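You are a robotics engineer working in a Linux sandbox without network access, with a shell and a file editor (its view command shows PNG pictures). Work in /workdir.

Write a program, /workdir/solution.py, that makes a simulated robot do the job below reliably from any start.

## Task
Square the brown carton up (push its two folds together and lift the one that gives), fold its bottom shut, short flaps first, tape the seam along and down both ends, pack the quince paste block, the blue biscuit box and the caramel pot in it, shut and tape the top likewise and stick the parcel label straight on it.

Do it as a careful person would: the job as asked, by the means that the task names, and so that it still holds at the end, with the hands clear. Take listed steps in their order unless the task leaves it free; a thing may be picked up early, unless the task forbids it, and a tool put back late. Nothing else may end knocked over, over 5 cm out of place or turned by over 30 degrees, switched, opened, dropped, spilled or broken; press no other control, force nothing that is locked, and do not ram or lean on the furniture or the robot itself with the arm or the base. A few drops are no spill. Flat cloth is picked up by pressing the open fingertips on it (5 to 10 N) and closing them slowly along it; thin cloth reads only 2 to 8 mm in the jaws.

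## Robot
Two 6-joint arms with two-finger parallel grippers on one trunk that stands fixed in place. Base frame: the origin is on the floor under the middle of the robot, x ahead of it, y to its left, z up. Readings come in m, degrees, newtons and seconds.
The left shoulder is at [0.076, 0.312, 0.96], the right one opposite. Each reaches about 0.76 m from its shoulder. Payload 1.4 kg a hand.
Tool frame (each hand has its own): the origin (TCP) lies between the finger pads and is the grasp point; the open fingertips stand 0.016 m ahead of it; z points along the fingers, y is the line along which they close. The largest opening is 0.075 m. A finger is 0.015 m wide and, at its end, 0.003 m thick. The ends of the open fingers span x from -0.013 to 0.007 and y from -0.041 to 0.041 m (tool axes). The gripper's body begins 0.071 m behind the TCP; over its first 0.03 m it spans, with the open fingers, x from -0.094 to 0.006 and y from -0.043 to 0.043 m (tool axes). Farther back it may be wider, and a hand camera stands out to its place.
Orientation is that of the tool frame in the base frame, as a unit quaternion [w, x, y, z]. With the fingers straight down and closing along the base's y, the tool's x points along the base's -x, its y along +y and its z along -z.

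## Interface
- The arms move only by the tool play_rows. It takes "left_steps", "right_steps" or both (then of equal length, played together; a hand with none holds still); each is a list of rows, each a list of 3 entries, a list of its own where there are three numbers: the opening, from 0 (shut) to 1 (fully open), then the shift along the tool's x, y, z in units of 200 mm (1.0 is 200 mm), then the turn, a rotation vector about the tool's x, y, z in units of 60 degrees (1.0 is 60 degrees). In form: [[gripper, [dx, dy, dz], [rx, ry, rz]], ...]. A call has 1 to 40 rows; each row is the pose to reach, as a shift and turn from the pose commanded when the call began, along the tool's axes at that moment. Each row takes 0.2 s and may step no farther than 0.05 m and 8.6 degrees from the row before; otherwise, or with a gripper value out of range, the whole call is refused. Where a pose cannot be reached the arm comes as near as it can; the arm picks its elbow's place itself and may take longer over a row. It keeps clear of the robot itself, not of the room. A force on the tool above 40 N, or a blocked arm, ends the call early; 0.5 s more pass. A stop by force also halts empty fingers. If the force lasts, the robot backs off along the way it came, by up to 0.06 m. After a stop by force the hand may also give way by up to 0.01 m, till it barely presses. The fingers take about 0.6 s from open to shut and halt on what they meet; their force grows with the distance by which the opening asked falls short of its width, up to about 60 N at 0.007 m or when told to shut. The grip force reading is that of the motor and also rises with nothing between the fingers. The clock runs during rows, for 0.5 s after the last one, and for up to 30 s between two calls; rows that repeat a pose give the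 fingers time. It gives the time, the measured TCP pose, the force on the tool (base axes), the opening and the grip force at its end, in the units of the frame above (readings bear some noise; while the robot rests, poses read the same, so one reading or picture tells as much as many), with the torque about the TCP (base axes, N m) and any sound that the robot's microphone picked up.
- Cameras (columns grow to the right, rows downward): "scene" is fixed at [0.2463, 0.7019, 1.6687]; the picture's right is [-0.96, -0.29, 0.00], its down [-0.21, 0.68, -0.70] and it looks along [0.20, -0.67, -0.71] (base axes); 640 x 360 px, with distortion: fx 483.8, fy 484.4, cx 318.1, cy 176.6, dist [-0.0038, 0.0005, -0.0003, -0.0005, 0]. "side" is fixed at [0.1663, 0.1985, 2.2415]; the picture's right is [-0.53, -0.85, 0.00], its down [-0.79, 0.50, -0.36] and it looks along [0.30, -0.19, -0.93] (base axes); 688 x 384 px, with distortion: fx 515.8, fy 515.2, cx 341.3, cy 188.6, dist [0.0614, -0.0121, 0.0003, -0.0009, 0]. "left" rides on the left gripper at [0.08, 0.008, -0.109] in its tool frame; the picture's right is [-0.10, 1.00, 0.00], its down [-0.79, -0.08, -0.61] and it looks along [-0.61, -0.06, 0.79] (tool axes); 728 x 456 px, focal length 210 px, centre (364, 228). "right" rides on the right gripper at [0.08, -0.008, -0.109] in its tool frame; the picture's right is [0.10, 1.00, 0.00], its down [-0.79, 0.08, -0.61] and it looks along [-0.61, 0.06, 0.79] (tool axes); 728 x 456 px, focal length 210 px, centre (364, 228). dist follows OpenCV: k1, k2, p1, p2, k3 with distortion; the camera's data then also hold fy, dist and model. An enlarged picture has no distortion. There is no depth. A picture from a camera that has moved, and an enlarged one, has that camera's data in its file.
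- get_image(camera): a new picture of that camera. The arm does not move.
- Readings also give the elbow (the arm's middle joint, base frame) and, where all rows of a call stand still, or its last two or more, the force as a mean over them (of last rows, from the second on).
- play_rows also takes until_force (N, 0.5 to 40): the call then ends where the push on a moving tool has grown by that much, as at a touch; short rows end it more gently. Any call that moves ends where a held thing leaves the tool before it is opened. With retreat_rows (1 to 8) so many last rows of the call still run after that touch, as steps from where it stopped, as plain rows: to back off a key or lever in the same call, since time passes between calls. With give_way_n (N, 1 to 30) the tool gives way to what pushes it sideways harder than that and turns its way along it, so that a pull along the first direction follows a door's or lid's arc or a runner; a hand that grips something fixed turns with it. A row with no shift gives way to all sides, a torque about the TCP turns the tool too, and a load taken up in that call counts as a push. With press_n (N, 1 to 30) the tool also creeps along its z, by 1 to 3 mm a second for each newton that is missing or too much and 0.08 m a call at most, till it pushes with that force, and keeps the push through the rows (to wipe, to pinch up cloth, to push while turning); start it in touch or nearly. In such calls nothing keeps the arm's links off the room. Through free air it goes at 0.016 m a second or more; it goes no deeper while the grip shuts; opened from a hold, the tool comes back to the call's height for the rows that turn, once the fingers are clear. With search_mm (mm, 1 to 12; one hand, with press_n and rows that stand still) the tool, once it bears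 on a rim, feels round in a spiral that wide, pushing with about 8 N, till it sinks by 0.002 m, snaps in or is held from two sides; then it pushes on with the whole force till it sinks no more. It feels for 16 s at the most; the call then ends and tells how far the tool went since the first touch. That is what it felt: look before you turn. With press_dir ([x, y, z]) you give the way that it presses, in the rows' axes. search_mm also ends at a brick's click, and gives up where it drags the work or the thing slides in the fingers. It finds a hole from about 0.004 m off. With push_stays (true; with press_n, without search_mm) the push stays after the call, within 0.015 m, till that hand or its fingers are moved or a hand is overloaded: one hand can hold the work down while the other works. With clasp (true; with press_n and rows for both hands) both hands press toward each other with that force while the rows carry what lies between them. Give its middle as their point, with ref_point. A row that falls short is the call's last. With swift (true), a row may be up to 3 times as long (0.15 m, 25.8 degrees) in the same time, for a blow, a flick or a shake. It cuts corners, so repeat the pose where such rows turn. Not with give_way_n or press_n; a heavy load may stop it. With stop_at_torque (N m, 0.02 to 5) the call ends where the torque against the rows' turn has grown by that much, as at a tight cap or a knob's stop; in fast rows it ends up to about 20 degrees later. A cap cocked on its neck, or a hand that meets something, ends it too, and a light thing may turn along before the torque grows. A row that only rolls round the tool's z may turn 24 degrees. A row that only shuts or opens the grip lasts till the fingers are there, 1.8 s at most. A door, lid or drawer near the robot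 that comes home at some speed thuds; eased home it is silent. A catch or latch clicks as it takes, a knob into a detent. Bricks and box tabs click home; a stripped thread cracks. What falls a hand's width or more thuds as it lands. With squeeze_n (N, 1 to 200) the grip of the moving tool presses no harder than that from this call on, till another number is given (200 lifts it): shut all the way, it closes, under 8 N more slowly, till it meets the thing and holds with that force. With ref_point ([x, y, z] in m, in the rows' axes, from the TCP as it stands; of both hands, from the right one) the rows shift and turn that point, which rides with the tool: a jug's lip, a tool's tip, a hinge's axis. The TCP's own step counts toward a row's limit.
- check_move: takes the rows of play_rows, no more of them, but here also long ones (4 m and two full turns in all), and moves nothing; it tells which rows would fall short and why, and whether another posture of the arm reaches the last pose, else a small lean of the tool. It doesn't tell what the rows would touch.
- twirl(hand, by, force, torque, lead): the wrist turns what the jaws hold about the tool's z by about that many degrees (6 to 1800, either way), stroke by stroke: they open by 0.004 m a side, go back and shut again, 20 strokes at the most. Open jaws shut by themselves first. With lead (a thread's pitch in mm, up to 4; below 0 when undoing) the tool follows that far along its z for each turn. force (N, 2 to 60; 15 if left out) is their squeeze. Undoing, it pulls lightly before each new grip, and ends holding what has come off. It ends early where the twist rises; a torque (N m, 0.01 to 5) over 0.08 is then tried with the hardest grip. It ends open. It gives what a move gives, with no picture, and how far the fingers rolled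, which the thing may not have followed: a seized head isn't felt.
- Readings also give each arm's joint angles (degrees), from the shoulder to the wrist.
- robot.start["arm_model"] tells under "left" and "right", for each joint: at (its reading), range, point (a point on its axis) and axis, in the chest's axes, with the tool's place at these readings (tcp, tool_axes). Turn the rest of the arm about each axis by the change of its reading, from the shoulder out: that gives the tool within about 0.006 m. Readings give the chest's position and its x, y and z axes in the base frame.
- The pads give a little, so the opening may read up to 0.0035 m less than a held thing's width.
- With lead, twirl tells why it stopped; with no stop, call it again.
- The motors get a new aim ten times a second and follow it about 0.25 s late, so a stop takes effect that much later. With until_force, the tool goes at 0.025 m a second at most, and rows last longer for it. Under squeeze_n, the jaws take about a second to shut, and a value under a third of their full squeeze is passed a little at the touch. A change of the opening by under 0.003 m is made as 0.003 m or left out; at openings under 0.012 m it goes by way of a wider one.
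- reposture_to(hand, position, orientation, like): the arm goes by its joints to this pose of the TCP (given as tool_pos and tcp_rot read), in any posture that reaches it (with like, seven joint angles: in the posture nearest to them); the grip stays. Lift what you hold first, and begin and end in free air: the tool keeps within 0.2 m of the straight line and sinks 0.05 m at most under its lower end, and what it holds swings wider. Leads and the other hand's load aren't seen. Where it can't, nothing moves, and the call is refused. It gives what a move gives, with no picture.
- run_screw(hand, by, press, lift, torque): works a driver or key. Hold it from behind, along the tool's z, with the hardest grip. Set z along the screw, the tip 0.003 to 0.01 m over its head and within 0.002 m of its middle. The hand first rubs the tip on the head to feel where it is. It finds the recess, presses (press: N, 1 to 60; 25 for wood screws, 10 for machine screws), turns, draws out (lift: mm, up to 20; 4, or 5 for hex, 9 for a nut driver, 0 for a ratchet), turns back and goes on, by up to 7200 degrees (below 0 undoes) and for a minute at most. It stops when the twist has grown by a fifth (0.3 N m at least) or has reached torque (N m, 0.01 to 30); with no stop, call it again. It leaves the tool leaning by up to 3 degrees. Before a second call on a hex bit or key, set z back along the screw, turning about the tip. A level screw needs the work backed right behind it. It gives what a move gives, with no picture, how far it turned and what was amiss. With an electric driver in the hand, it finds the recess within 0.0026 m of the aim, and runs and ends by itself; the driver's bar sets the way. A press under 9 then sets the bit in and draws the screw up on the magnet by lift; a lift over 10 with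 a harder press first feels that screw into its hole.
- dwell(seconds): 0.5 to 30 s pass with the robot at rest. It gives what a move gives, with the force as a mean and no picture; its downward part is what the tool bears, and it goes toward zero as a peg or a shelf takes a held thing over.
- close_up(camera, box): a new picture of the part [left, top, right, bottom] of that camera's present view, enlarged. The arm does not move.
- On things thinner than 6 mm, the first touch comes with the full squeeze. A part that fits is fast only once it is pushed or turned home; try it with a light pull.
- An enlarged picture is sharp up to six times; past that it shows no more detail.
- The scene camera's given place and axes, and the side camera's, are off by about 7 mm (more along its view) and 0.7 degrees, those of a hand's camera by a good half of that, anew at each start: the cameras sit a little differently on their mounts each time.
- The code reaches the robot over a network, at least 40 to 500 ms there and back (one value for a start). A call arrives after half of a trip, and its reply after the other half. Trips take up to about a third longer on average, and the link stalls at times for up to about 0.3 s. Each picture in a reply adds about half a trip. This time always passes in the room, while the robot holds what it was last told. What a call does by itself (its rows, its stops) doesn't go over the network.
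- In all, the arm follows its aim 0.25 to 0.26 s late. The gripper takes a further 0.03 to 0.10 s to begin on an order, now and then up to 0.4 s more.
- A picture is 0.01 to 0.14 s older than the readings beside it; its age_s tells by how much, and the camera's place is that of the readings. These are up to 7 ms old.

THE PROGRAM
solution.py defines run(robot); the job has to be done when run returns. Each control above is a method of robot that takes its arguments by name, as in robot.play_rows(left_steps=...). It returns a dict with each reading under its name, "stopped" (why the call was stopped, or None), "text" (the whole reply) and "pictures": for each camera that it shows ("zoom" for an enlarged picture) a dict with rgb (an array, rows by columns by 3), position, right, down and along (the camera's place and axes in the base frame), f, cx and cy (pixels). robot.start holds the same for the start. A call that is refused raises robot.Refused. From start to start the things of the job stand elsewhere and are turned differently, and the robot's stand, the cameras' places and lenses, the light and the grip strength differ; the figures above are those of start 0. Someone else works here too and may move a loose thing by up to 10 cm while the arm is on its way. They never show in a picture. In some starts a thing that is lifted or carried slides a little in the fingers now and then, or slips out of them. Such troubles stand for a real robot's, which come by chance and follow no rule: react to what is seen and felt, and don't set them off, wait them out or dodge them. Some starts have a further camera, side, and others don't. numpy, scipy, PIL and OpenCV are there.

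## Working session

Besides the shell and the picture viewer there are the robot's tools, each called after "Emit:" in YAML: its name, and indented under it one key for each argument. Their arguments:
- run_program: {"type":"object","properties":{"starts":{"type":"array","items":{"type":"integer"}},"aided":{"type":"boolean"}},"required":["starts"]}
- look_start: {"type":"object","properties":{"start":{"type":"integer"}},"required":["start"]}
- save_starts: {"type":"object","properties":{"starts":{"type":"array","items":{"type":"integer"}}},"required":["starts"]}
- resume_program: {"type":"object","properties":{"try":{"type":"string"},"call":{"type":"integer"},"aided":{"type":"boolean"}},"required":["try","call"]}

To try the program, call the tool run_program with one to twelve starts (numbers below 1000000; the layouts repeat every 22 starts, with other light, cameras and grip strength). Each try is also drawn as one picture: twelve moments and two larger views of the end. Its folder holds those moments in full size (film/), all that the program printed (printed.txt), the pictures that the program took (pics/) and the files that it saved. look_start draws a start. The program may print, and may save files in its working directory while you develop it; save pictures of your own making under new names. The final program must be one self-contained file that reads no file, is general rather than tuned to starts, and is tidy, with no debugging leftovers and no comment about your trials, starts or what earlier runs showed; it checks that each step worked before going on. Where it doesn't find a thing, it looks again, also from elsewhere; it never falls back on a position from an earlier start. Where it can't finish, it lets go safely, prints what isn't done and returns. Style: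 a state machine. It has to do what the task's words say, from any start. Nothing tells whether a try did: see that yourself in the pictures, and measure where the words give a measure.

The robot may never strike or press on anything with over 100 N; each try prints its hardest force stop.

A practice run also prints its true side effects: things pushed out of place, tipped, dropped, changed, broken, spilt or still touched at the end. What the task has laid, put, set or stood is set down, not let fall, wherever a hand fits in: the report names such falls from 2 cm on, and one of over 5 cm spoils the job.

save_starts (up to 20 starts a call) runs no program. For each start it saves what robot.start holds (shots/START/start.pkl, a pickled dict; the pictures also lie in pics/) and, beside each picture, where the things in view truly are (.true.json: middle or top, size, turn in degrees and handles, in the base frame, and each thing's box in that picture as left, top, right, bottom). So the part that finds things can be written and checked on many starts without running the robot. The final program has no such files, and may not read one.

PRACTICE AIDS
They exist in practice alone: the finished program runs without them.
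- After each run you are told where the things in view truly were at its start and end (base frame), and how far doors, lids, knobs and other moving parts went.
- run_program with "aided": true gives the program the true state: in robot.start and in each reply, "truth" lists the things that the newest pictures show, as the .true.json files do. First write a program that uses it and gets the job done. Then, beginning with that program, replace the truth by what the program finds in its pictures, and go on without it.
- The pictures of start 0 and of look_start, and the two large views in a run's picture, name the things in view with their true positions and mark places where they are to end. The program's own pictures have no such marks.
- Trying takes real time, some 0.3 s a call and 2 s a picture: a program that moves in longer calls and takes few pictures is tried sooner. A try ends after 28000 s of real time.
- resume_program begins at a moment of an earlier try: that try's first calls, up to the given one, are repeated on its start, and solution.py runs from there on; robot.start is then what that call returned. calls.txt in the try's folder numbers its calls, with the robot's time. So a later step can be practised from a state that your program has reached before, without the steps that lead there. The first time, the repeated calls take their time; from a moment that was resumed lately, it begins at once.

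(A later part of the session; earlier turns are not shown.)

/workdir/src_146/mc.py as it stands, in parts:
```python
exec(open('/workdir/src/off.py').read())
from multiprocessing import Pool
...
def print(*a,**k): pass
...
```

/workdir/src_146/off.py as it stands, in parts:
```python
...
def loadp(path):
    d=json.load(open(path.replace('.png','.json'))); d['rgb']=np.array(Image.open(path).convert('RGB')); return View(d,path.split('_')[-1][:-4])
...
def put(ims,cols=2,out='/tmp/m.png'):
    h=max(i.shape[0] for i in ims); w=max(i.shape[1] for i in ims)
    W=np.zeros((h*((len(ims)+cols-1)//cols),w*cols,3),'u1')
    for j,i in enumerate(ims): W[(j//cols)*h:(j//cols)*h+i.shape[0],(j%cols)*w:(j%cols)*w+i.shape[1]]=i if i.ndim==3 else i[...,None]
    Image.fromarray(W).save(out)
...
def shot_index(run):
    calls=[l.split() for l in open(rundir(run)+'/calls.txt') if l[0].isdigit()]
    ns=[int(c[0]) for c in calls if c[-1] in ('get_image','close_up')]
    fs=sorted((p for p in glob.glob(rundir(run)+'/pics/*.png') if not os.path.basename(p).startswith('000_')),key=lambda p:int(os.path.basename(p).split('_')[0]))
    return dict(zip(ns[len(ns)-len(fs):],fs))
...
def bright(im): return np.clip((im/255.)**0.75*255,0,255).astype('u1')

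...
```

View /tmp/m.png

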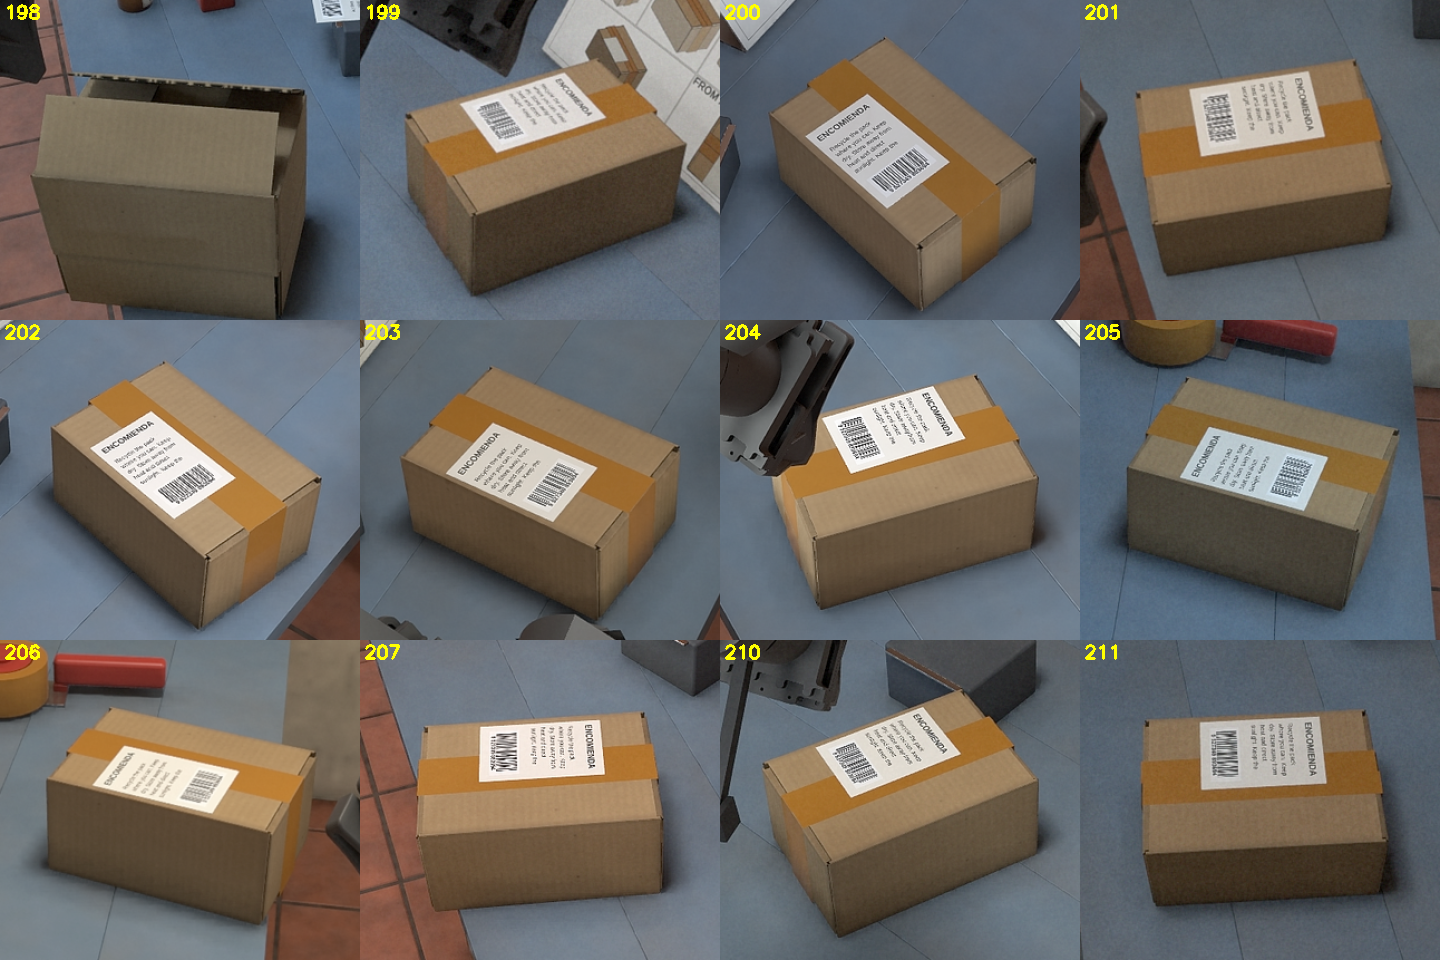

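```bash
cd /workdir/src; cat f_scene.py; cat off.py
```

```text
# ================================================================ what is known of the table

HOME = {"left": vec(-8, -20, 109, 57, 63, -14), "right": vec(-24, -24, 104, 63, 58, -30)}
UPRIGHT, ONE_FOLDED, FOLDED, SHUT = (0, 0, 0, 0), (50, 86, 0, 86), (50, 86, 50, 86), (90, 90, 90, 90)
FLAP_STATES = (UPRIGHT, (0, 60, 0, 60), (22, 80, 0, 84), ONE_FOLDED, FOLDED, SHUT)


def near(place, spot, distance, degrees):
    return norm(place[:2] - spot[:2]) < distance and abs(wrap(place[2] - spot[2])) < degrees


class Scene:
    """The places of the things and the carton's state, as last seen."""

    def __init__(self, rig):
        self.rig, self.places, self.overview, self.edges = rig, {}, None, None
        self.tube = None                      # the lying carton: x, y, yaw, corner
        self.box, self.legs = None, True      # the standing one: x, y, heading, corner, four flaps
        self.gun_home = None                  # where the gun belongs
        self.gun_away = False
        self.put_back = dict.fromkeys(HANDS)  # for a hand that carries something, what sets that down again

    def survey(self, postures):
        views, self.places = calibrate(self.rig, postures)
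        self.overview = next(view for view in views if view.camera == "scene")
        flat = self.places.pop(FLAT)
        self.tube = vec(flat[0], flat[1], wrap(flat[2], 180), 2.0)
        bare = cv2.morphologyEx(np.uint8(top_view(views, TABLE)[TOP] > 0.5), cv2.MORPH_OPEN, np.ones((5, 5)))
        _, parts, sizes, _ = cv2.connectedComponentsWithStats(bare)
        cells = GRID[parts == 1 + np.argmax(sizes[1:, cv2.CC_STAT_AREA])]
        self.edges = cv2.convexHull(cells.astype(np.float32))

    def support(self, point):
        """How far a point lies inside the table's edge."""
        return cv2.pointPolygonTest(self.edges, (float(point[0]), float(point[1])), True)

    def home(self, *hands):
        self.rig.travel(**{h: self.rig.true_pose(h, HOME[h]) for h in hands or HANDS})

    def views(self, point, radius, hands=HANDS):
        return [self.rig.zoom(self.overview, point, radius)] + [self.rig.look(h) for h in hands]

    # ---- loose things

    def see(self, name, views, *other_looks):
        """Updates a thing's place from the views; returns the one of its looks that fits best, or None."""
        others = {other: place for other, place in self.places.items() if other not in (name, *other_looks)}
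        bodies = [apply(on_table(place), body) for other, place in others.items() for body in KINDS[other].bodies]
        views = [view.beside(bodies + (lying(self.tube) if self.box is None else standing(self.box, self.legs))) for view in views]
        found = {look: find(views, look, others.values(), self.places.get(look)) for look in (name, *other_looks)}
        tipped = [look for look in other_looks if found[look][0] is not None and not white_on_top(views, look, found[look][0])]
        look = max([name, *tipped], key=lambda look: found[look][1])
        if found[look][0] is None:
            return None
        self.places = {**others, look: found[look][0]}
        return look

    def approach(self, name, hand, width, way, within=0.012):
        """Brings the hand near a thing and makes sure that this is still where it was seen, from afar if the hand hides it."""
        known = self.places[name]
        self.rig.travel({hand: width}, **{hand: way})
        hidden = not self.see(name, self.views(on_table(known)[:3, 3] + 0.05 * Z, 0.18, [hand]))
        if hidden:
            self.rig.travel(**{hand: way[0]})
            self.seek(name)
        print('   approach', name, hidden, fm((self.places[name] - known) * (1000, 1000, 1)))
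        if norm((self.places[name] - known)[:2]) > within:
            raise Trouble(f"the {name} has moved")
        if hidden:
            self.rig.travel(**{hand: way})

    def seek(self, name, *other_looks):
        """Looks for a thing with all cameras, from one posture after another."""
        self.home()
        views = []
        for q in [None, *POSTURES[[6, 0, 3, 5, 4]]]:
            if q is not None:
                self.rig.travel(**{h: self.rig.true_pose(h, q) for h in HANDS})
            views += [self.rig.look(camera) for camera in self.rig.cameras]
            if self.see(name, views, *other_looks):
                return self.home()
        self.home()
        if not any(self.see(name, [view for view in views if view.camera == h], *other_looks) for h in HANDS):
            raise Trouble(f"the {name} is not to be seen")

    def goods(self, but=None):
        """The goods that lie flat on the table."""
        return [name for name in GOODS if name in self.places and name != but]

    def obstacles(self, but=None):
        blocks = []
        for name, place in self.places.items():
            T, corners = on_table(place), np.concatenate(KINDS[name].bodies)
            if name == LABEL:
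                T = on_table((*place[:2], wrap(place[2], 180)))
                blocks.append(block(T, (0.026, 0, 0.037), (0.122, 0.12, 0.075)))
            if name != but:
                blocks.append(block(T, (corners.min(0) + corners.max(0)) / 2, KINDS[name].size))
        return blocks

    # ---- the carton

    def fit_carton(self, views, expected, radii=(30, 15, 8, 4, 3)):
        """The lying tube's or the standing carton's values near the expected ones, and how well the pictures agree."""
        if len(expected) == 4:
            x, votes = fit(views, lambda x: [(lying(x), (CARDBOARD,), (TOP,))], expected, (0.025, 0.025, 9, 10), radii)
        else:
            x, votes = fit(views, lambda x: [(standing(x, self.legs), (CARDBOARD,), (TOP, WHITE))], expected,
                           (0.02, 0.02, 8, 3, 8, 8, 8, 8), radii)
        return x, agreement(votes[0])

    def carton_views(self, hands=HANDS, wider=0.0):
        if self.box is None:
            return self.views(apply(on_table(self.tube), (0, 0, 0.05)), 0.22 + wider, hands)
        return self.views(self.rim()[:3, 3] - 0.04 * Z, 0.19 + wider, hands)

    def find_carton(self):
        """Sees where the carton is and how far it is folded; returns the views."""
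        known = self.tube if self.box is None else self.box
        shapes = [known] + ([vec(*known[:3], corner) for corner in (2, 45, 90)] if self.box is None else
                            [vec(*known[:4], *flaps) for flaps in FLAP_STATES if abs(flaps[1] - known[5::2].mean()) < 45])
        self.home()
        views = self.carton_views()
        for attempt, posture in enumerate([None, None, *POSTURES[[8, 1, 4]]]):
            if posture is not None:
                self.rig.travel(**{h: self.rig.true_pose(h, posture) for h in HANDS})
            if attempt:
                views = self.carton_views(wider=0.13) + views[1:]
            moves = itertools.product(*[np.arange(-0.12, 0.13, 0.04)] * 2, (-25, 0, 25)) if attempt else [(0, 0, 0)]
            fits = [(*self.fit_carton(views[:3], shape + np.pad(move, (0, len(shape) - 3))), shape is known) for move in moves for shape in shapes]
            x, share = self.fit_carton(views, max(fits, key=lambda f: f[1] + 0.04 * f[2])[0])
            if share > (0.7 if attempt else 0.85):
                self.tube, self.box = (x, None) if self.box is None else (None, x)
                self.share = share, attempt
                if posture is not None:
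                    self.home()
                return views
        raise Trouble("the carton is not to be seen")

    def confirm_carton(self, hands):
        """Makes sure, while these hands are on their way to it, that the carton is where it was seen."""
        known, views = self.tube if self.box is None else self.box, self.carton_views(hands)
        (seen, share), (close, close_share) = self.fit_carton(views, known), self.fit_carton(views, known, (8, 4, 3))
        print('   confirm', fm((seen - known)[:3] * (1000, 1000, 1)), '%.2f' % share, fm((close - known)[:3] * (1000, 1000, 1)), '%.2f' % close_share)
        if not near(close if close_share > max(0.6, share - 0.03) else seen, known, 0.012, 6):
            raise Trouble("the carton has moved")

    def rim(self):
        return rim_frame(self.box, self.legs)
import os,pickle,json,glob,sys
for p in sorted(glob.glob('/workdir/src/?_*.py'))+['/workdir/src/devtools.py']: exec(compile(open(p).read(),p,'exec'))
def start(i): return pickle.load(open(f'/workdir/shots/{i}/start.pkl','rb'))
def true0(i):
    th={}
    for f in glob.glob(f'/workdir/shots/{i%22}/pics/*.true.json')+glob.glob(f'/workdir/shots/{i%22+22}/pics/*.true.json'):
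        for t in json.load(open(f))['things']: th.setdefault(t['name'],t)
    return th
def rundir(n):
    a=str(n).split(':'); return glob.glob(f'/workdir/runs/{int(a[0]):03d}_'+('start'+a[1] if len(a)>1 else '*'))[0]
def loadv(n,name):
    b=rundir(n)+'/'+name
    v=View.__new__(View); v.camera='scene'; v.__dict__.update(pickle.load(open(b+'.pkl','rb'))); v.rgb=np.array(Image.open(b+'.png').convert('RGB')); v.covered=np.zeros(v.rgb.shape[:2],'u1'); return v
def loadp(path):
    d=json.load(open(path.replace('.png','.json'))); d['rgb']=np.array(Image.open(path).convert('RGB')); return View(d,path.split('_')[-1][:-4])
def ortho(v,origin,ex,ey,xr,yr,res,grid=0.02):
    """image columns along ex, rows along -ey"""
    xs=np.arange(xr[0],xr[1],res); ys=np.arange(yr[1],yr[0],-res)
    P=np.asarray(origin)+xs[None,:,None]*ex+ys[:,None,None]*ey
    uv=v.project(P).astype('f4'); im=cv2.remap(v.rgb,uv[...,0],uv[...,1],cv2.INTER_LINEAR)
    im=np.clip((im/255.)**0.7*255*1.15,0,255).astype('u1')
    if grid:
        for g in np.arange(math.ceil(xr[0]/grid),xr[1]/grid):
            c=int(round((g*grid-xr[0])/res))
            if c<im.shape[1]: im[::5,c]=(255,255,0); cv2.putText(im,'%d'%round(g*grid*1000),(c+1,10),0,0.35,(255,255,255),1)
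        for g in np.arange(math.ceil(yr[0]/grid),yr[1]/grid):
            r=int(round((yr[1]-g*grid)/res))
            if r<im.shape[0]: im[r,::5]=(255,255,0); cv2.putText(im,'%d'%round(g*grid*1000),(1,r-1),0,0.35,(255,255,255),1)
    return im
def put(ims,cols=2,out='/tmp/m.png'):
    h=max(i.shape[0] for i in ims); w=max(i.shape[1] for i in ims)
    W=np.zeros((h*((len(ims)+cols-1)//cols),w*cols,3),'u1')
    for j,i in enumerate(ims): W[(j//cols)*h:(j//cols)*h+i.shape[0],(j%cols)*w:(j%cols)*w+i.shape[1]]=i if i.ndim==3 else i[...,None]
    Image.fromarray(W).save(out)
def mkview(d):
    v=View.__new__(View); v.__dict__.update(d); v.covered=np.zeros(v.colours.shape,'u1') if d.get('colours') is not None else d.get('covered'); return v
def survey(n):
    V,th=pickle.load(open(rundir(n)+'/survey.pkl','rb')); return [mkview(d) for d in V],th
def line(im,v,P,col,closed=True):
    P=np.asarray(P)
    if (apply(inv(v.T),P)[:,2]>0.03).all(): cv2.polylines(im,[np.int32(np.clip(v.project(P),-3000,3000)*16)],closed,col,1,cv2.LINE_AA,4)
def draw_truth(v,th):
    im=v.rgb.copy()
    for n,t in th.items():
        if 'carton' in n or 'size' not in t or 'gun' in n or 'feeder' in n: continue
        s=vec(*t['size'])/2; R=rot(Z,t['yaw']); c=np.array(t['centre'])
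        line(im,v,[c+R@(s*(a,b,1)) for a,b in ((1,1),(1,-1),(-1,-1),(-1,1))],(0,255,0))
    C,sq,fl=true_carton(th)
    for w,e in FLAPS:
        if w in ('back','left') or sq>20:
            h,a,d,n,wd=flap_frame(w,e,fl.get((w,e),0),sq); line(im,v,apply(C,[h+a*wd/2,h+a*wd/2+d*FLAP,h-a*wd/2+d*FLAP,h-a*wd/2]),(255,255,0))
    return im
def state(n,markname):
    st=pickle.loads(zlib.decompress(pickle.load(open(rundir(n)+'/marks.pkl','rb'))[markname]))
    rig=Rig.__new__(Rig); rig.__dict__.update(st['rig']); scene=Scene(rig); scene.__dict__.update(st['scene']); scene.overview=mkview(st['ov'])
    s0=start(0); rig.seat={h:inv(forward(h,np.delete(s0[h+'_joint angles'],2)))@View(s0['pictures'][h],h).T for h in HANDS}
    return scene,rig
def rebuild(rig,path,camera=None):
    v=loadp(path); cam=v.camera=camera or v.camera; zoomed='zoom' in path
    if cam in HANDS:
        v.seat=rig.seat[cam]; v.joints=inverse(cam,v.T@inv(v.seat)); v.T=rig.true_pose(cam,v.joints)@rig.mount[cam]@v.seat
    else: v.T=rig.mount[cam]@v.seat
    v.colours=colours_of(v.rgb,np.median(rig.table_tones[cam],axis=0) if hasattr(rig,'table_tones') else rig.table_tone[cam]); return v
def pics(n,cam): return sorted(glob.glob(f'{rundir(n)}/pics/*_{cam}.png'))
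def drawn(v,bodies,cls=False):
    im=PAL[v.colours].copy() if cls else v.rgb.copy(); o=outline(v,v.T,bodies)
    if o:
        for p in o[3]: cv2.circle(im,tuple(np.int32(np.round(p))),1,(0,255,0),-1)
    return im
def shot_index(run):
    calls=[l.split() for l in open(rundir(run)+'/calls.txt') if l[0].isdigit()]
    ns=[int(c[0]) for c in calls if c[-1] in ('get_image','close_up')]
    fs=sorted((p for p in glob.glob(rundir(run)+'/pics/*.png') if not os.path.basename(p).startswith('000_')),key=lambda p:int(os.path.basename(p).split('_')[0]))
    return dict(zip(ns[len(ns)-len(fs):],fs))
def shot(rig,run,call):
    p=shot_index(run)[call]; return rebuild(rig,p,'scene' if 'zoom' in p else None)
def bright(im): return np.clip((im/255.)**0.75*255,0,255).astype('u1')

_AV={}
def allviews(run):
    if run not in _AV:
        D={}; f=open(rundir(run)+'/views.pkl','rb')
        try:
            while True: r=pickle.load(f); D[r[0]]=r[1:]
        except EOFError: pass
        fs=sorted((p for p in glob.glob(rundir(run)+'/pics/*.png') if not os.path.basename(p).startswith('000_')),key=lambda p:int(os.path.basename(p).split('_')[0]))
        _AV[run]=D,shot_index(run)
    return _AV[run]
def getview(run,n):
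    D,I=allviews(run); d,tone,th,tools=D[n]; v=mkview(d); v.rgb=loadp(I[n]).rgb; v.colours=colours_of(v.rgb,tone); v.th,v.tools=th,tools; return v
def layouts():
    out={}
    for d in sorted(glob.glob('/workdir/runs/*_start*')):
        r,s=os.path.basename(d).split('_start')
        if int(r)<77 or not os.path.exists(d+'/marks.pkl'): continue
        m=[k for k in pickle.load(open(d+'/marks.pkl','rb')) if k.startswith('clear3')]
        if m: out[int(s)%22]=(r+':'+s,m[0])
    return dict(sorted(out.items()))
```

```bash
cd /workdir/runs/146_start198; tail -150 calls.txt | cut -c1-120
```

```text
345 585.7 s reposture_to
346 586.7 s play_rows
347 588.9 s play_rows
348 592.1 s play_rows
349 592.9 s play_rows
350 593.0 s close_up
351 593.1 s get_image
352 593.2 s get_image
353 593.5 s close_up
354 593.6 s get_image
355 593.8 s get_image
356 617.6 s play_rows
357 617.7 s get_image
358 618.9 s play_rows
359 619.7 s play_rows
360 620.5 s play_rows
361 620.5 s get_image
362 622.2 s play_rows
363 623.0 s play_rows
364 624.4 s play_rows
365 627.8 s play_rows
366 627.8 s get_image
367 632.0 s play_rows
368 632.1 s get_image
369 636.0 s play_rows
370 636.0 s close_up
371 636.2 s get_image
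372 637.8 s dwell
373 638.6 s reposture_to
374 639.8 s play_rows
375 642.0 s play_rows
376 645.4 s play_rows
377 646.2 s reposture_to
378 647.4 s play_rows
379 651.5 s play_rows
380 653.7 s play_rows
381 655.9 s play_rows
382 657.3 s play_rows
383 659.8 s play_rows
384 659.9 s get_image
385 662.5 s play_rows
386 663.3 s play_rows
387 663.4 s close_up
388 663.5 s get_image
389 663.6 s get_image
390 666.9 s play_rows
391 666.9 s get_image
392 668.2 s play_rows
393 669.0 s play_rows
394 669.7 s play_rows
395 670.5 s play_rows
396 670.6 s get_image
397 672.2 s play_rows
398 673.0 s play_rows
399 674.4 s play_rows
400 677.8 s play_rows
401 677.9 s get_image
402 682.0 s play_rows
403 682.0 s get_image
404 685.9 s play_rows
405 686.0 s close_up
406 686.1 s get_image
407 687.8 s dwell
408 688.6 s reposture_to
409 690.1 s play_rows
410 692.5 s play_rows
411 695.9 s play_rows
412 696.7 s reposture_to
413 697.9 s play_rows
414 702.1 s play_rows
415 704.1 s play_rows
416 706.3 s play_rows
417 707.4 s play_rows
418 709.8 s play_rows
419 709.9 s get_image
420 712.5 s play_rows
421 713.4 s play_rows
422 713.4 s close_up
423 713.5 s get_image
424 713.7 s get_image
425 716.9 s play_rows
426 717.0 s get_image
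427 718.2 s play_rows
428 719.0 s play_rows
429 719.8 s play_rows
430 720.6 s play_rows
431 720.6 s get_image
432 722.3 s play_rows
433 723.1 s play_rows
434 724.4 s play_rows
435 727.9 s play_rows
436 728.0 s get_image
437 732.1 s play_rows
438 732.1 s get_image
439 736.0 s play_rows
440 736.1 s close_up
441 736.2 s get_image
442 737.9 s dwell
443 738.7 s reposture_to
444 739.9 s play_rows
445 742.0 s play_rows
446 745.4 s play_rows
447 746.2 s reposture_to
448 747.4 s play_rows
449 751.4 s play_rows
450 753.4 s play_rows
451 755.7 s play_rows
452 756.9 s play_rows
453 759.2 s play_rows
454 759.3 s get_image
455 762.0 s play_rows
456 762.7 s play_rows
457 762.8 s close_up
458 763.0 s get_image
459 763.1 s get_image
460 766.3 s play_rows
461 766.4 s get_image
462 767.6 s play_rows
463 768.4 s play_rows
464 769.2 s play_rows
465 770.0 s play_rows
466 770.1 s get_image
467 771.7 s play_rows
468 772.5 s play_rows
469 774.0 s play_rows
470 777.6 s play_rows
471 777.7 s get_image
472 781.8 s play_rows
473 781.8 s get_image
474 785.7 s play_rows
475 785.8 s close_up
476 785.9 s get_image
477 787.6 s dwell
478 788.4 s reposture_to
479 789.5 s play_rows
480 791.8 s play_rows
481 795.1 s play_rows
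482 795.9 s reposture_to
483 797.1 s play_rows
484 801.2 s play_rows
485 803.2 s play_rows
486 805.4 s play_rows
487 806.6 s play_rows
488 809.0 s play_rows
489 809.0 s get_image
490 811.7 s play_rows
491 812.5 s play_rows
492 812.6 s close_up
493 812.7 s get_image
494 812.8 s get_image
```

```bash
cd /workdir/src; cat > /tmp/a.py <<'E'
exec(open('/workdir/src/off.py').read())
I=shot_index('146:198')
zs=[c for c,p in I.items() if 'zoom' in p]
print(zs)
ims=[]
for c in zs[-20:]:
    im=cv2.resize(loadp(I[c]).rgb,None,fx=0.5,fy=0.5); im=bright(im); cv2.putText(im,str(c),(2,15),0,0.6,(255,255,0),2); ims.append(im)
print(ims[0].shape)
put(ims,5)
E
python3 /tmp/a.py
```

```text
[75, 79, 85, 89, 105, 109, 121, 125, 144, 148, 168, 171, 175, 193, 196, 200, 213, 217, 230, 234, 247, 263, 280, 284, 297, 300, 316, 333, 337, 350, 353, 370, 387, 405, 422, 440, 457, 475, 492]
(179, 320, 3)
```

View /tmp/m.png

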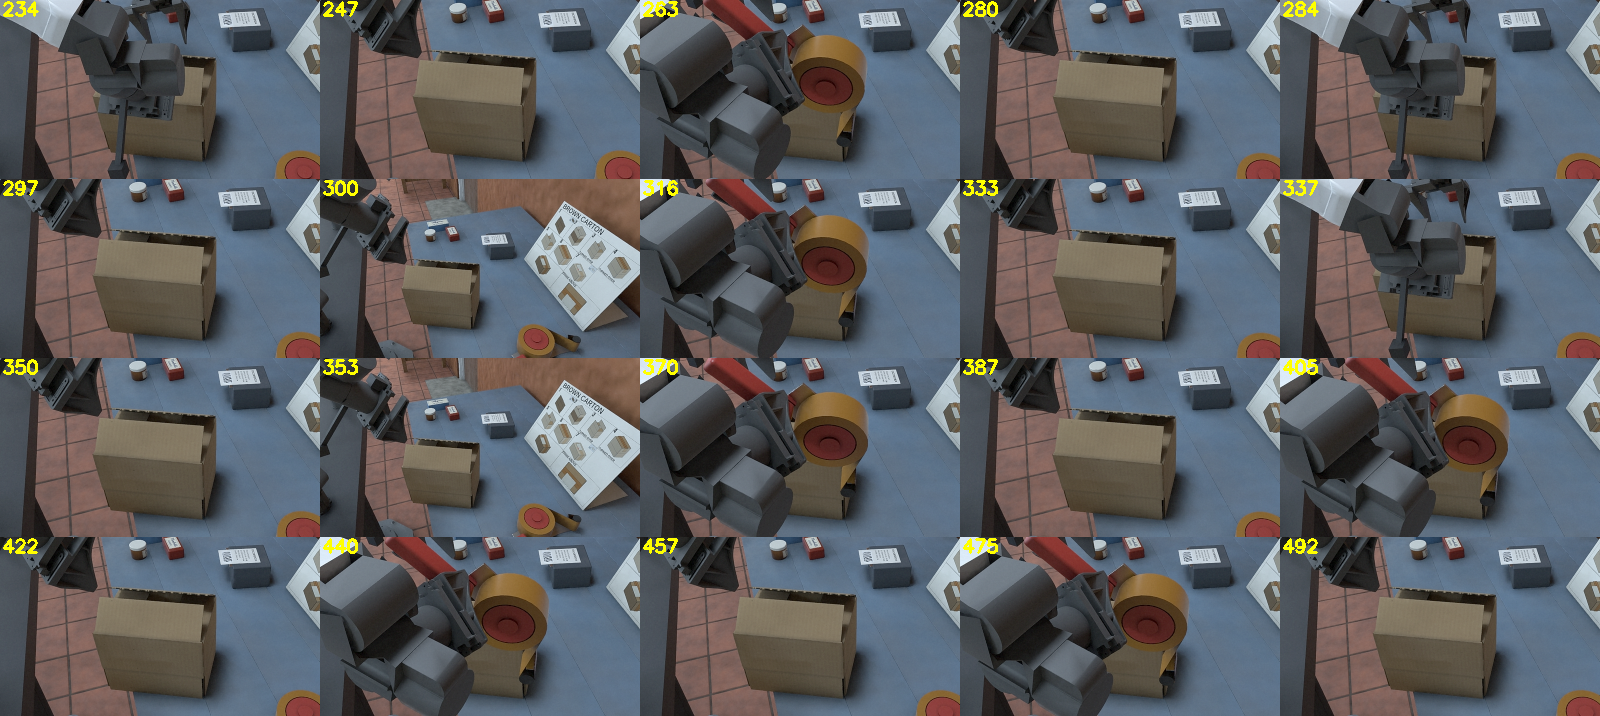

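```bash
cd /workdir/src; cat mk.py; cat x8.py | head -120; cat z_job.py
```

```text
import zlib, sys, pickle, base64, glob, os, io
exp=sys.argv[1]; res=''
if len(sys.argv)>2:
    a=sys.argv[2].split(':'); run=glob.glob(f'/workdir/runs/{int(a[0]):03d}_'+('start'+a[1] if len(a)>1 else '*'))[0]
    m=pickle.load(open(run+'/marks.pkl','rb'))[sys.argv[3]]
    res=base64.b64encode(m).decode()
    class U(pickle.Unpickler):
        def find_class(s,mod,name):
            try: return super().find_class(mod,name)
            except Exception: return type(name,(),{})
    print('try',os.path.basename(run),'call',U(io.BytesIO(zlib.decompress(m))).load()['n'])
os.chdir('/workdir/src')
s=''.join(open(p).read() for p in sorted(glob.glob('?_*.py')))
if exp!='final': s+=open('devtools.py').read()+f'\nRESUME={res!r}\n'+open(exp).read()+'STOP_AT=%r;TRACE=%r\n'%(os.environ.get('STOP','').split(','),os.environ.get('TRACE','').split(','))
else:
    import re
    s=re.sub(r"(?m)^ *(print\('.*|print\(\)|self\.share = .*)\n",'',s)
compile(s,'solution.py','exec')
open('/workdir/solution.py','w').write(s)
import builtins
LOG=open('log.txt','w',buffering=1)
def print(*a,**k): builtins.print(*a,**k,file=LOG)
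say=builtins.print
def report(job):
    scene,rig=job.scene,job.rig; th=rig.robot.fresh
    try:
        if scene.box is None: tube_err(scene,'  ',scene.share[0])
        else: box_err(scene,'  ',scene.share[0])
        if scene.share[1]: print('   (wide search %d)'%scene.share[1])
        if scene.box is not None:
            b,z,_=true_box(th,scene.box[2]); F=placed(b[0],b[1],z,b[2])
            if job.done and job.done[-1] in GOODS:
                print('   goods',*[n[0]+fm(1000*apply(inv(F),t['centre']))+'y%.0f t%.0f'%(wrap(t['yaw']-b[2],180),t['tilt']) for n in job.done if n in GOODS for t in [rig.robot.th.get(TRUE_NAME[n])] if t])
            if 'top taped' in job.done and 'parcel label' in th:
                t=th['parcel label']; print('   true label',fm(1000*apply(inv(F),t['centre'])),'yaw%.0f'%wrap(t['yaw']+90-b[2],180),'tilt',t['tilt'],fm(1000*(vec(*t['foot_top_z'])-z)))
    except Exception as e: print('   report failed',repr(e))
class Stop(Exception): pass
def run(robot):
    scene,rig,extra=begin(robot)
    job=Job.__new__(Job); job.rig,job.scene,job.done,job.tries=rig,scene,[],collections.Counter(); state='survey'; trail=[]
    job.spot=None
    if extra: state,job.done,job.tries=extra[:3]; job.spot=extra[3] if len(extra)>3 else None if scene.box is None else scene.box[:3].copy()
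    job.taping_spot=extra[4] if extra and len(extra)>4 else job.spot
    if 'INSPECT' in TRACE: state='inspect'
    if 'S84' in TRACE: scene.box[4:]=0,84,0,84
    if RESUME and abs(robot.start['t']-rig.now['t'])>15:
        rig.note(robot.start); rig.astray=set(HANDS)
        for h in HANDS: rig.sent[h],rig.cmd[h],rig.width[h]=rig.read_pose(h),rig.true_pose(h,rig.joints(h)),rig.opening(h)
        rig.look('scene'); rig.look('left')
        for n in GOODS:
            if n in scene.places and TRUE_NAME[n] in rig.robot.th: scene.places[n]=true_place(rig.robot.th,n)
    tracing=[False]; _play=Rig.play
    def play(self,*a,**k):
        try: _play(self,*a,**k)
        finally:
            if tracing[0] in ('square','drag','stand') and scene.box is None:
                T,sq,fl=true_carton(rig); F=T@inv(FLAT_TO_TUBE); lf=apply(F,(0,.175,0)); rf=apply(F,vec(0,-.035,CARD)+SHORT*vec(0,-cosd(sq),sind(sq)))
                print('  @%d'%rig.robot.n,'lf',fm(1000*(lf-TABLE*Z)),'yaw%.0f sq%.0f tilt%.0f rz%.0f'%(heading(F[:3,0]),sq,math.degrees(math.acos(min(1,F[2,2]))),1000*(rf[2]-TABLE)),'l',fm(1000*(apply(rig.tool('left'),TIP)-lf)),'r',fm(1000*(apply(rig.tool('right'),TIP)-rf)),'o%.0f'%(1000*rig.opening('right')),*[fm(rig.now[h+'_wrist_force']) for h in HANDS],'lean',*['%.0f'%math.degrees(math.asin(rig.tool(h)[1,2])) for h in HANDS])
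            elif tracing[0] and scene.box is None:
                n=rig.robot.n; print('  @%d'%n,*[k[0]+fm(true_place(rig.robot.th,k)*(1000,1000,1)) for k in GOODS],fm(1000*apply(rig.tool('left'),STRAIGHT_EDGE)),fm(rig.now['left_wrist_force']))
            if tracing[0]=='turn':
                n=rig.robot.n; rig.zoom(scene.overview,vec(.44,-.1,.9),0.25); T,sq,fl=true_carton(rig)
                print('  @%d'%n,fm(1000*T[:3,3]),fm(T[:3,0],2),*[h[0]+''.join(fm(1000*apply(inv(T)@rig.tool(h),(0,s*rig.opening(h)/2,.016))) for s in (-1,1)) for h in HANDS])
            elif tracing[0] and scene.box is not None:
                n=rig.robot.n; rig.robot.fresh={}; save_views([rig.zoom(scene.overview,scene.rim()[:3,3],0.17)],'z%03d'%n,dict(rig.robot.fresh))
                try:
                    t,z,tilt=true_box(rig.robot.fresh,scene.box[2]); F=inv(placed(t[0],t[1],z,t[2]))
                    print('  @%d'%n,fm(t*(1000,1000,1,1,1,1,1,1)),'tilt%.0f'%tilt,*[h[0]+fm(1000*apply(F@rig.tool(h),STRAIGHT_EDGE))+'o%.0f'%(1000*rig.opening(h)) for h in HANDS],fm(rig.now['left_wrist_force']))
                except Exception as e: print('  @%d'%n,repr(e))
    Rig.play=play; _go=Rig.go
    def go(self,*st,**k):
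        if tracing[0] and 'split' in TRACE:
            m=3 if tracing[0]=='turn' else 1
            for i in range(0,len(st),m): _go(self,*st[i:i+m],**k)
        else: _go(self,*st,**k)
    Rig.go=go
    drops=[t for t in TRACE if t.startswith('D:')]; _tape=tape_seam
    def dropping(scene):
        if not drops:
            if 'ONLY' in TRACE: raise Stop()
            return _tape(scene)
        d=[float(a) for a in drops.pop(0).split(':')[1:]]; job.tries.clear(); print('DROP',d)
        gun=Gun(scene); gun.fetch(); path=rig.swing('right',[gun.order(0.12,0.03,50,aside=-0.15)])
        rig.play({'right':path[:max(1,int(len(path)*d[0]))]})
        if len(d)>1: rig.move('right',gun.order(d[1],0.075,55,aside=d[4]),gun.order(d[1],d[2],d[3],aside=d[4]))
        rig.jaws(right=0.05); rig.wait(1.5); rig.jaws(right=0); raise Trouble('dropped')
    globals()['tape_seam']=dropping
    def wrap_state(name):
        f=getattr(job,name)
        def g():
            if name=='inspect' and 'inspect' in STOP_AT and trail: raise Stop()
            if name!='inspect':
                tries=job.tries.copy(); tries[name,len(job.done)]-=1
                if scene.overview is not None: mark(scene,'%s%d'%(name,rig.robot.n),(name,job.done,tries,job.spot,job.taping_spot))
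                if name in STOP_AT and trail: raise Stop()
                trail.append(name)
            tracing[0]=name in TRACE and name
            try: r=f()
            except (Trouble,robot.Refused) as e:
                trail.append('!%d[%s]'%(rig.robot.n,str(e)[:60])); status(rig,'\n   at trouble'); save_views([rig.look('scene')],'t%03d'%rig.robot.n,dict(rig.robot.th)); show_truth(rig); raise
            if name=='inspect': report(job)
            if name in ('survey','clear','recover'): things(scene,'  ')
            return r
        setattr(job,name,g)
    for n,f in list(Job.__dict__.items()):
        if callable(f) and n not in ('__init__','work','let_go','unpacked','tried','reach','at_spot','forget'): wrap_state(n)
    try: job.work(state)
    except Stop: pass
    except Exception: traceback.print_exc(file=LOG); trail.append('CRASH')
    if 'PEEK' in TRACE and 'labelled' in job.done:
        try:
            s=np.sign(scene.overview.T[1,3]+0.15)
            for k in range(2):
                shove(scene,vec(0.46,-0.1*s*0-0.05,s*(28,55)[k])); scene.find_carton()
        except Exception as e: print('peek',repr(e)); job.let_go()
        scene.carton_views()
    say(' '.join(t for t in trail if t[0] in '!C') or 'smooth run',len(trail),len(job.done))



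# ================================================================ the job


MILESTONES = ("squared", "bottom taped", *PACKING, "top taped", "labelled")
WITH_GOODS = ("clear", "bring", "pack", "recover")


class Job:
    """The state machine. A working state does one step; "inspect" then looks at the carton and names the next state."""

    def __init__(self, robot):
        self.rig = Rig(robot)
        self.scene = Scene(self.rig)
        self.done = []
        self.spot = self.taping_spot = None     # where the carton is to go next, and where it is taped
        self.tries = collections.Counter()

    def work(self, state="survey"):
        while state != "finished" and self.tried(state) < 6:
            self.tries[state, len(self.done)] += 1
            try:
                state = getattr(self, state)() or "inspect"
            except (Trouble, self.rig.robot.Refused) as trouble:
                print(f"{state}: {trouble}")
                self.let_go()
                state = "survey" if state == "survey" else "recover" if state in WITH_GOODS else "inspect"
        missing = [f"{step} packed" if step in GOODS else step for step in MILESTONES if step not in self.done]
        print("The job is done." if state == "finished" else f"Given up at '{state}'. Not done: {', '.join(missing)}.")

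    def tried(self, state):
        return self.tries[state, len(self.done)]

    def forget(self, *states):
        for state in states:
            self.tries[state, len(self.done)] = 0

    def at_spot(self, spot, state):
        """This state, or first the one that brings the folded carton to the spot for it."""
        self.spot, box, support = spot, self.scene.box, self.scene.support
        there = near(box, spot, 0.027, 8) and support(box) > min(0.06, support(spot) - 0.012)
        return state if there or self.tried("shove") > min(self.tried(state) + 2, 4) else "shove"

    def reach(self, milestone):
        if milestone not in self.done:
            self.done.append(milestone)

    def let_go(self):
        """Takes the hands off the work, the upper one first; what they carry goes back to its place."""
        rig = self.rig
        rig.wait(1)
        for h in sorted(HANDS, key=lambda h: -apply(rig.tool(h), WRIST_IN_TOOL)[2]):
            put_back = self.scene.put_back[h] if rig.opening(h) > 0.015 else None
            here = rig.tool(h)
            try:
                rig.cmd[h] = rig.order(h, here) if put_back else here
                rig.sync(h)
                if put_back:
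                    rig.move(h, rig.order(h, shifted(here, max(0.03, 1.0 - here[2, 3]) * Z)), step=0.015)
                    put_back()
                else:
                    rig.jaws(**{h: min(0.075, rig.opening(h) + 0.015)})
                    back = shifted(here @ pose(-0.06 * Z), 0.02 * Z)
                    rig.move(h, *[rig.eased(h, shifted(back, s * max(0.0, 1.02 - back[2, 3]) * Z)) for s in (0, 0.3, 0.6, 1)], step=0.015)
                self.scene.home(h)
            except (Trouble, rig.robot.Refused) as trouble:
                print(f"letting go: {trouble}")
            self.scene.put_back[h] = rig.load[h] = None

    # ---- states that look

    def survey(self):
        self.scene.survey(POSTURES)
        self.scene.home()
        for name in (*GOODS, GUN, LABEL):
            if name not in self.scene.places:
                self.scene.seek(name)
        return "clear"

    def inspect(self):
        scene = self.scene
        views = scene.find_carton()
        self.forget("inspect")
        if scene.box is None:
            if not all(out_of_way(scene, name, scene.places[name]) for name in GOODS):
                return "clear"
            if scene.tube[3] > (86 if self.tried("square") < 3 else 78):
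                return "stand"
            return "square" if near(scene.tube, opening_spot(scene), *((0.025, 8) if lies_flat(scene) else (0.15, 20))) else "drag"
        self.reach("squared")
        end = "bottom" if scene.legs else "top"
        if scene.gun_away:
            return "return_gun"
        if scene.box[6] > 41:
            if f"{end} taped" not in self.done:
                if not (self.tried("tape") and taped(scene, views)):
                    return self.at_spot(self.taping_spot, "tape")
                self.reach(f"{end} taped")
            if scene.legs:
                roomy = vec(packing_spot(scene)[0] + 0.01, -0.15, -8)
                return self.at_spot(roomy, "turn") if turning_hold(scene) > 0.015 else "turn"
            if not label_on_top(scene, views):
                return self.at_spot(labelling_spot(scene), "label")
            return "finished" if "labelled" in self.done else "smooth"
        if scene.box[4] > 41:
            return "second_flap"
        if not near(scene.box, packing_spot(scene), 0.025, 10):
            return "place"
        if not scene.legs and self.unpacked():
            if "flared" not in self.done:
                return "flare"
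            name = self.unpacked()[0]
            spare = self.tried("pack") > self.tried("bring") + 1
            return "bring" if name in scene.places and not ready(scene, name, scene.places[name], spare) else "pack"
        barred = not scene.legs or max(scene.box[[4, 6]]) > 5 or self.tried("first_flaps")
        if barred and not half_folded(scene) and self.tried("spread") <= self.tried("first_flaps"):
            return "spread"
        return "first_flaps"

    def recover(self):
        """Finds the goods again. One that is gone from the table after the hand was over the open carton has fallen in."""
        scene = self.scene
        over_carton = not scene.legs and norm(self.rig.tool("left")[:2, 3] - scene.box[:2]) < 0.2
        for name in self.unpacked():
            try:
                scene.seek(name, ON_SIDE.get(name, name))
            except Trouble:
                if not over_carton or name != self.unpacked()[0]:
                    raise
                scene.places.pop(name, None)
        for name, look in ON_SIDE.items():
            if look in scene.places:
                lay_flat(scene, name)
                return "recover"
        return "inspect"

    # ---- states that work

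    def clear(self):
        clear_table(self.scene)

    def drag(self):
        drag_flat(self.scene)

    def square(self):
        square_up(self.scene)

    def stand(self):
        stand_up(self.scene)

    def place(self):
        shift_open_carton(self.scene, packing_spot(self.scene))

    def spread(self):
        spread_long_flaps(self.scene)

    def flare(self):
        flare_short_flaps(self.scene)
        self.reach("flared")

    def first_flaps(self):
        fold_first_flaps(self.scene)

    def second_flap(self):
        self.taping_spot = taping_spot(self.scene)
        carry_by_flap(self.scene, self.taping_spot, flap_pinch(self.scene.box[6]))
        fold_second_long_flap(self.scene)

    def shove(self):
        shove(self.scene, self.spot)

    def tape(self):
        tape_seam(self.scene)

    def return_gun(self):
        if return_gun(self.scene):
            self.forget("return_gun", "shove")
            return "inspect"
        self.spot = spot_off_gun(self.scene)
        if near(self.scene.box, self.spot, 0.01, 5):
            raise Trouble("the gun is out of reach")
        return "shove"

    def turn(self):
        turn_over(self.scene)

    def unpacked(self):
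        return [name for name in PACKING if name not in self.done]

    def bring(self):
        make_room(self.scene, self.unpacked()[0])
        make_ready(self.scene, self.unpacked()[0])

    def pack(self):
        name = self.unpacked()[0]
        pack(self.scene, name)
        self.reach(name)

    def label(self):
        stick_label(self.scene)

    def smooth(self):
        smooth_label(self.scene)
        self.reach("labelled")


def run(robot):
    Job(robot).work()
```

```bash
cd /workdir/src; STOP=turn python3 mk.py x8.py
```

```text
(no output)
```

Emit:
run_program:
  starts: [198]
  aided: true

```text
start 198: the program ran to its end; ended at 564 s after 363 calls; force stops 0; side effects: none; picture: runs/147_start198/film.png
truly, at the start (base frame, m): brown carton middle [0.511, -0.118, 0.742], turned -80.0 degrees; quince paste block middle [0.629, 0.25, 0.758], turned 25.0 degrees; brown carton inside top [0.467, -0.125, 0.813], turned -80.0 degrees; blue biscuit box middle [0.497, 0.12, 0.761], turned -5.0 degrees; caramel pot middle [0.458, 0.241, 0.764], turned 73.0 degrees; parcel label middle [0.722, 0.029, 0.815], turned -103.0 degrees; brown carton left bottom flap middle [0.424, -0.097, 0.748], turned to 0.0 degrees (shut 90.0, open 0.0); brown carton front bottom flap middle [0.426, -0.132, 0.742], turned to 0.0 degrees (shut 90.0, open 0.0); brown carton back bottom flap middle [0.449, -0.27, 0.751], turned to 0.0 degrees (shut 90.0, open 0.0); brown carton left wall middle [0.505, -0.083, 0.748], turned to 2.0 degrees (shut 90.0, open 0.0); brown carton right bottom flap middle [0.459, -0.304, 0.744], turned to -0.0 degrees (shut 90.0, open 0.0); brown carton back wall middle [0.534, -0.256, 0.751], turned to 178.0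 degrees (shut 90.0, open 0.0); brown carton right wall middle [0.54, -0.291, 0.744], turned to 2.0 degrees (shut 90.0, open 0.0); brown carton left top flap middle [0.586, -0.069, 0.748], turned to 0.0 degrees (shut 90.0, open 0.0); brown carton front top flap middle [0.596, -0.103, 0.742], turned to 0.0 degrees (shut 90.0, open 0.0); brown carton back top flap middle [0.62, -0.241, 0.751], turned to 0.0 degrees (shut 90.0, open 0.0)
truly, at the end (base frame, m): brown carton middle [0.479, -0.157, 0.861], turned 161.0 degrees; quince paste block middle [0.57, 0.233, 0.758], turned -89.0 degrees; brown carton inside top [0.456, -0.225, 0.906], turned 161.0 degrees; blue biscuit box middle [0.511, 0.329, 0.761], turned 0.0 degrees; caramel pot middle [0.458, 0.241, 0.764], turned 73.0 degrees; parcel label middle [0.722, 0.029, 0.815], turned -103.0 degrees; brown carton back bottom flap middle [0.444, -0.259, 0.912], turned to 90.3 degrees (shut 90.0, open 0.0); brown carton right bottom flap middle [0.389, -0.202, 0.908], turned to 90.0 degrees (shut 90.0, open 0.0); brown carton back wall middle [0.432, -0.293, 0.861], turned to 90.1 degrees (shut 90.0, open 0.0); brown carton right wall middle [0.355, -0.19, 0.861], turned to 89.9 degrees (shut 90.0, open 0.0); brown carton front bottom flap middle [0.468, -0.191, 0.912], turned to 90.3 degrees (shut 90.0, open 0.0); brown carton left bottom flap middle [0.523, -0.248, 0.908], turned to 90.0 degrees (shut 90.0, open 0.0); brown carton back top flap middle [0.432, -0.292, 0.775], turned to 0.8 degrees (shut 90.0, open 0.0); brown carton left wall middle [0.557, -0.26, 0.861], turned to 89.9 degrees (shut 90.0, open 0.0); brown carton right top flap middle [0.355, -0.19, 0.779], turned to 0.0 degrees (shut 90.0, open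 0.0); brown carton front top flap middle [0.479, -0.158, 0.775], turned to 0.9 degrees (shut 90.0, open 0.0)
truly, parts that move: brown carton left bottom flap turns from 90 (shut) to 0 (open) degrees: 0 at the start, 0 to 117.3 on the way, 90 at the end; brown carton front bottom flap turns from 90 (shut) to 0 (open) degrees: 0 at the start, -1.4 to 90.4 on the way, 90.3 at the end; brown carton back bottom flap turns from 90 (shut) to 0 (open) degrees: 0 at the start, -11.1 to 90.4 on the way, 90.3 at the end; brown carton left wall turns from 90 (shut) to 0 (open) degrees: 2 at the start, 2 to 135 on the way, 89.9 at the end; brown carton right bottom flap turns from 90 (shut) to 0 (open) degrees: -0 at the start, -0 to 117.5 on the way, 90 at the end; brown carton back wall turns from 90 (shut) to 0 (open) degrees: 178 at the start, 45 to 178 on the way, 90.1 at the end; brown carton right wall turns from 90 (shut) to 0 (open) degrees: 2 at the start, 2 to 135 on the way, 89.9 at the end; brown carton left top flap turns from 90 (shut) to 0 (open) degrees: 0 at the start, 0 to 3.5 on the way, 1 at the end
!184[the carton has moved] !222[the carton has moved] !251[stopped in row 11 (right hand): the held thing left the tool] 15 2
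```

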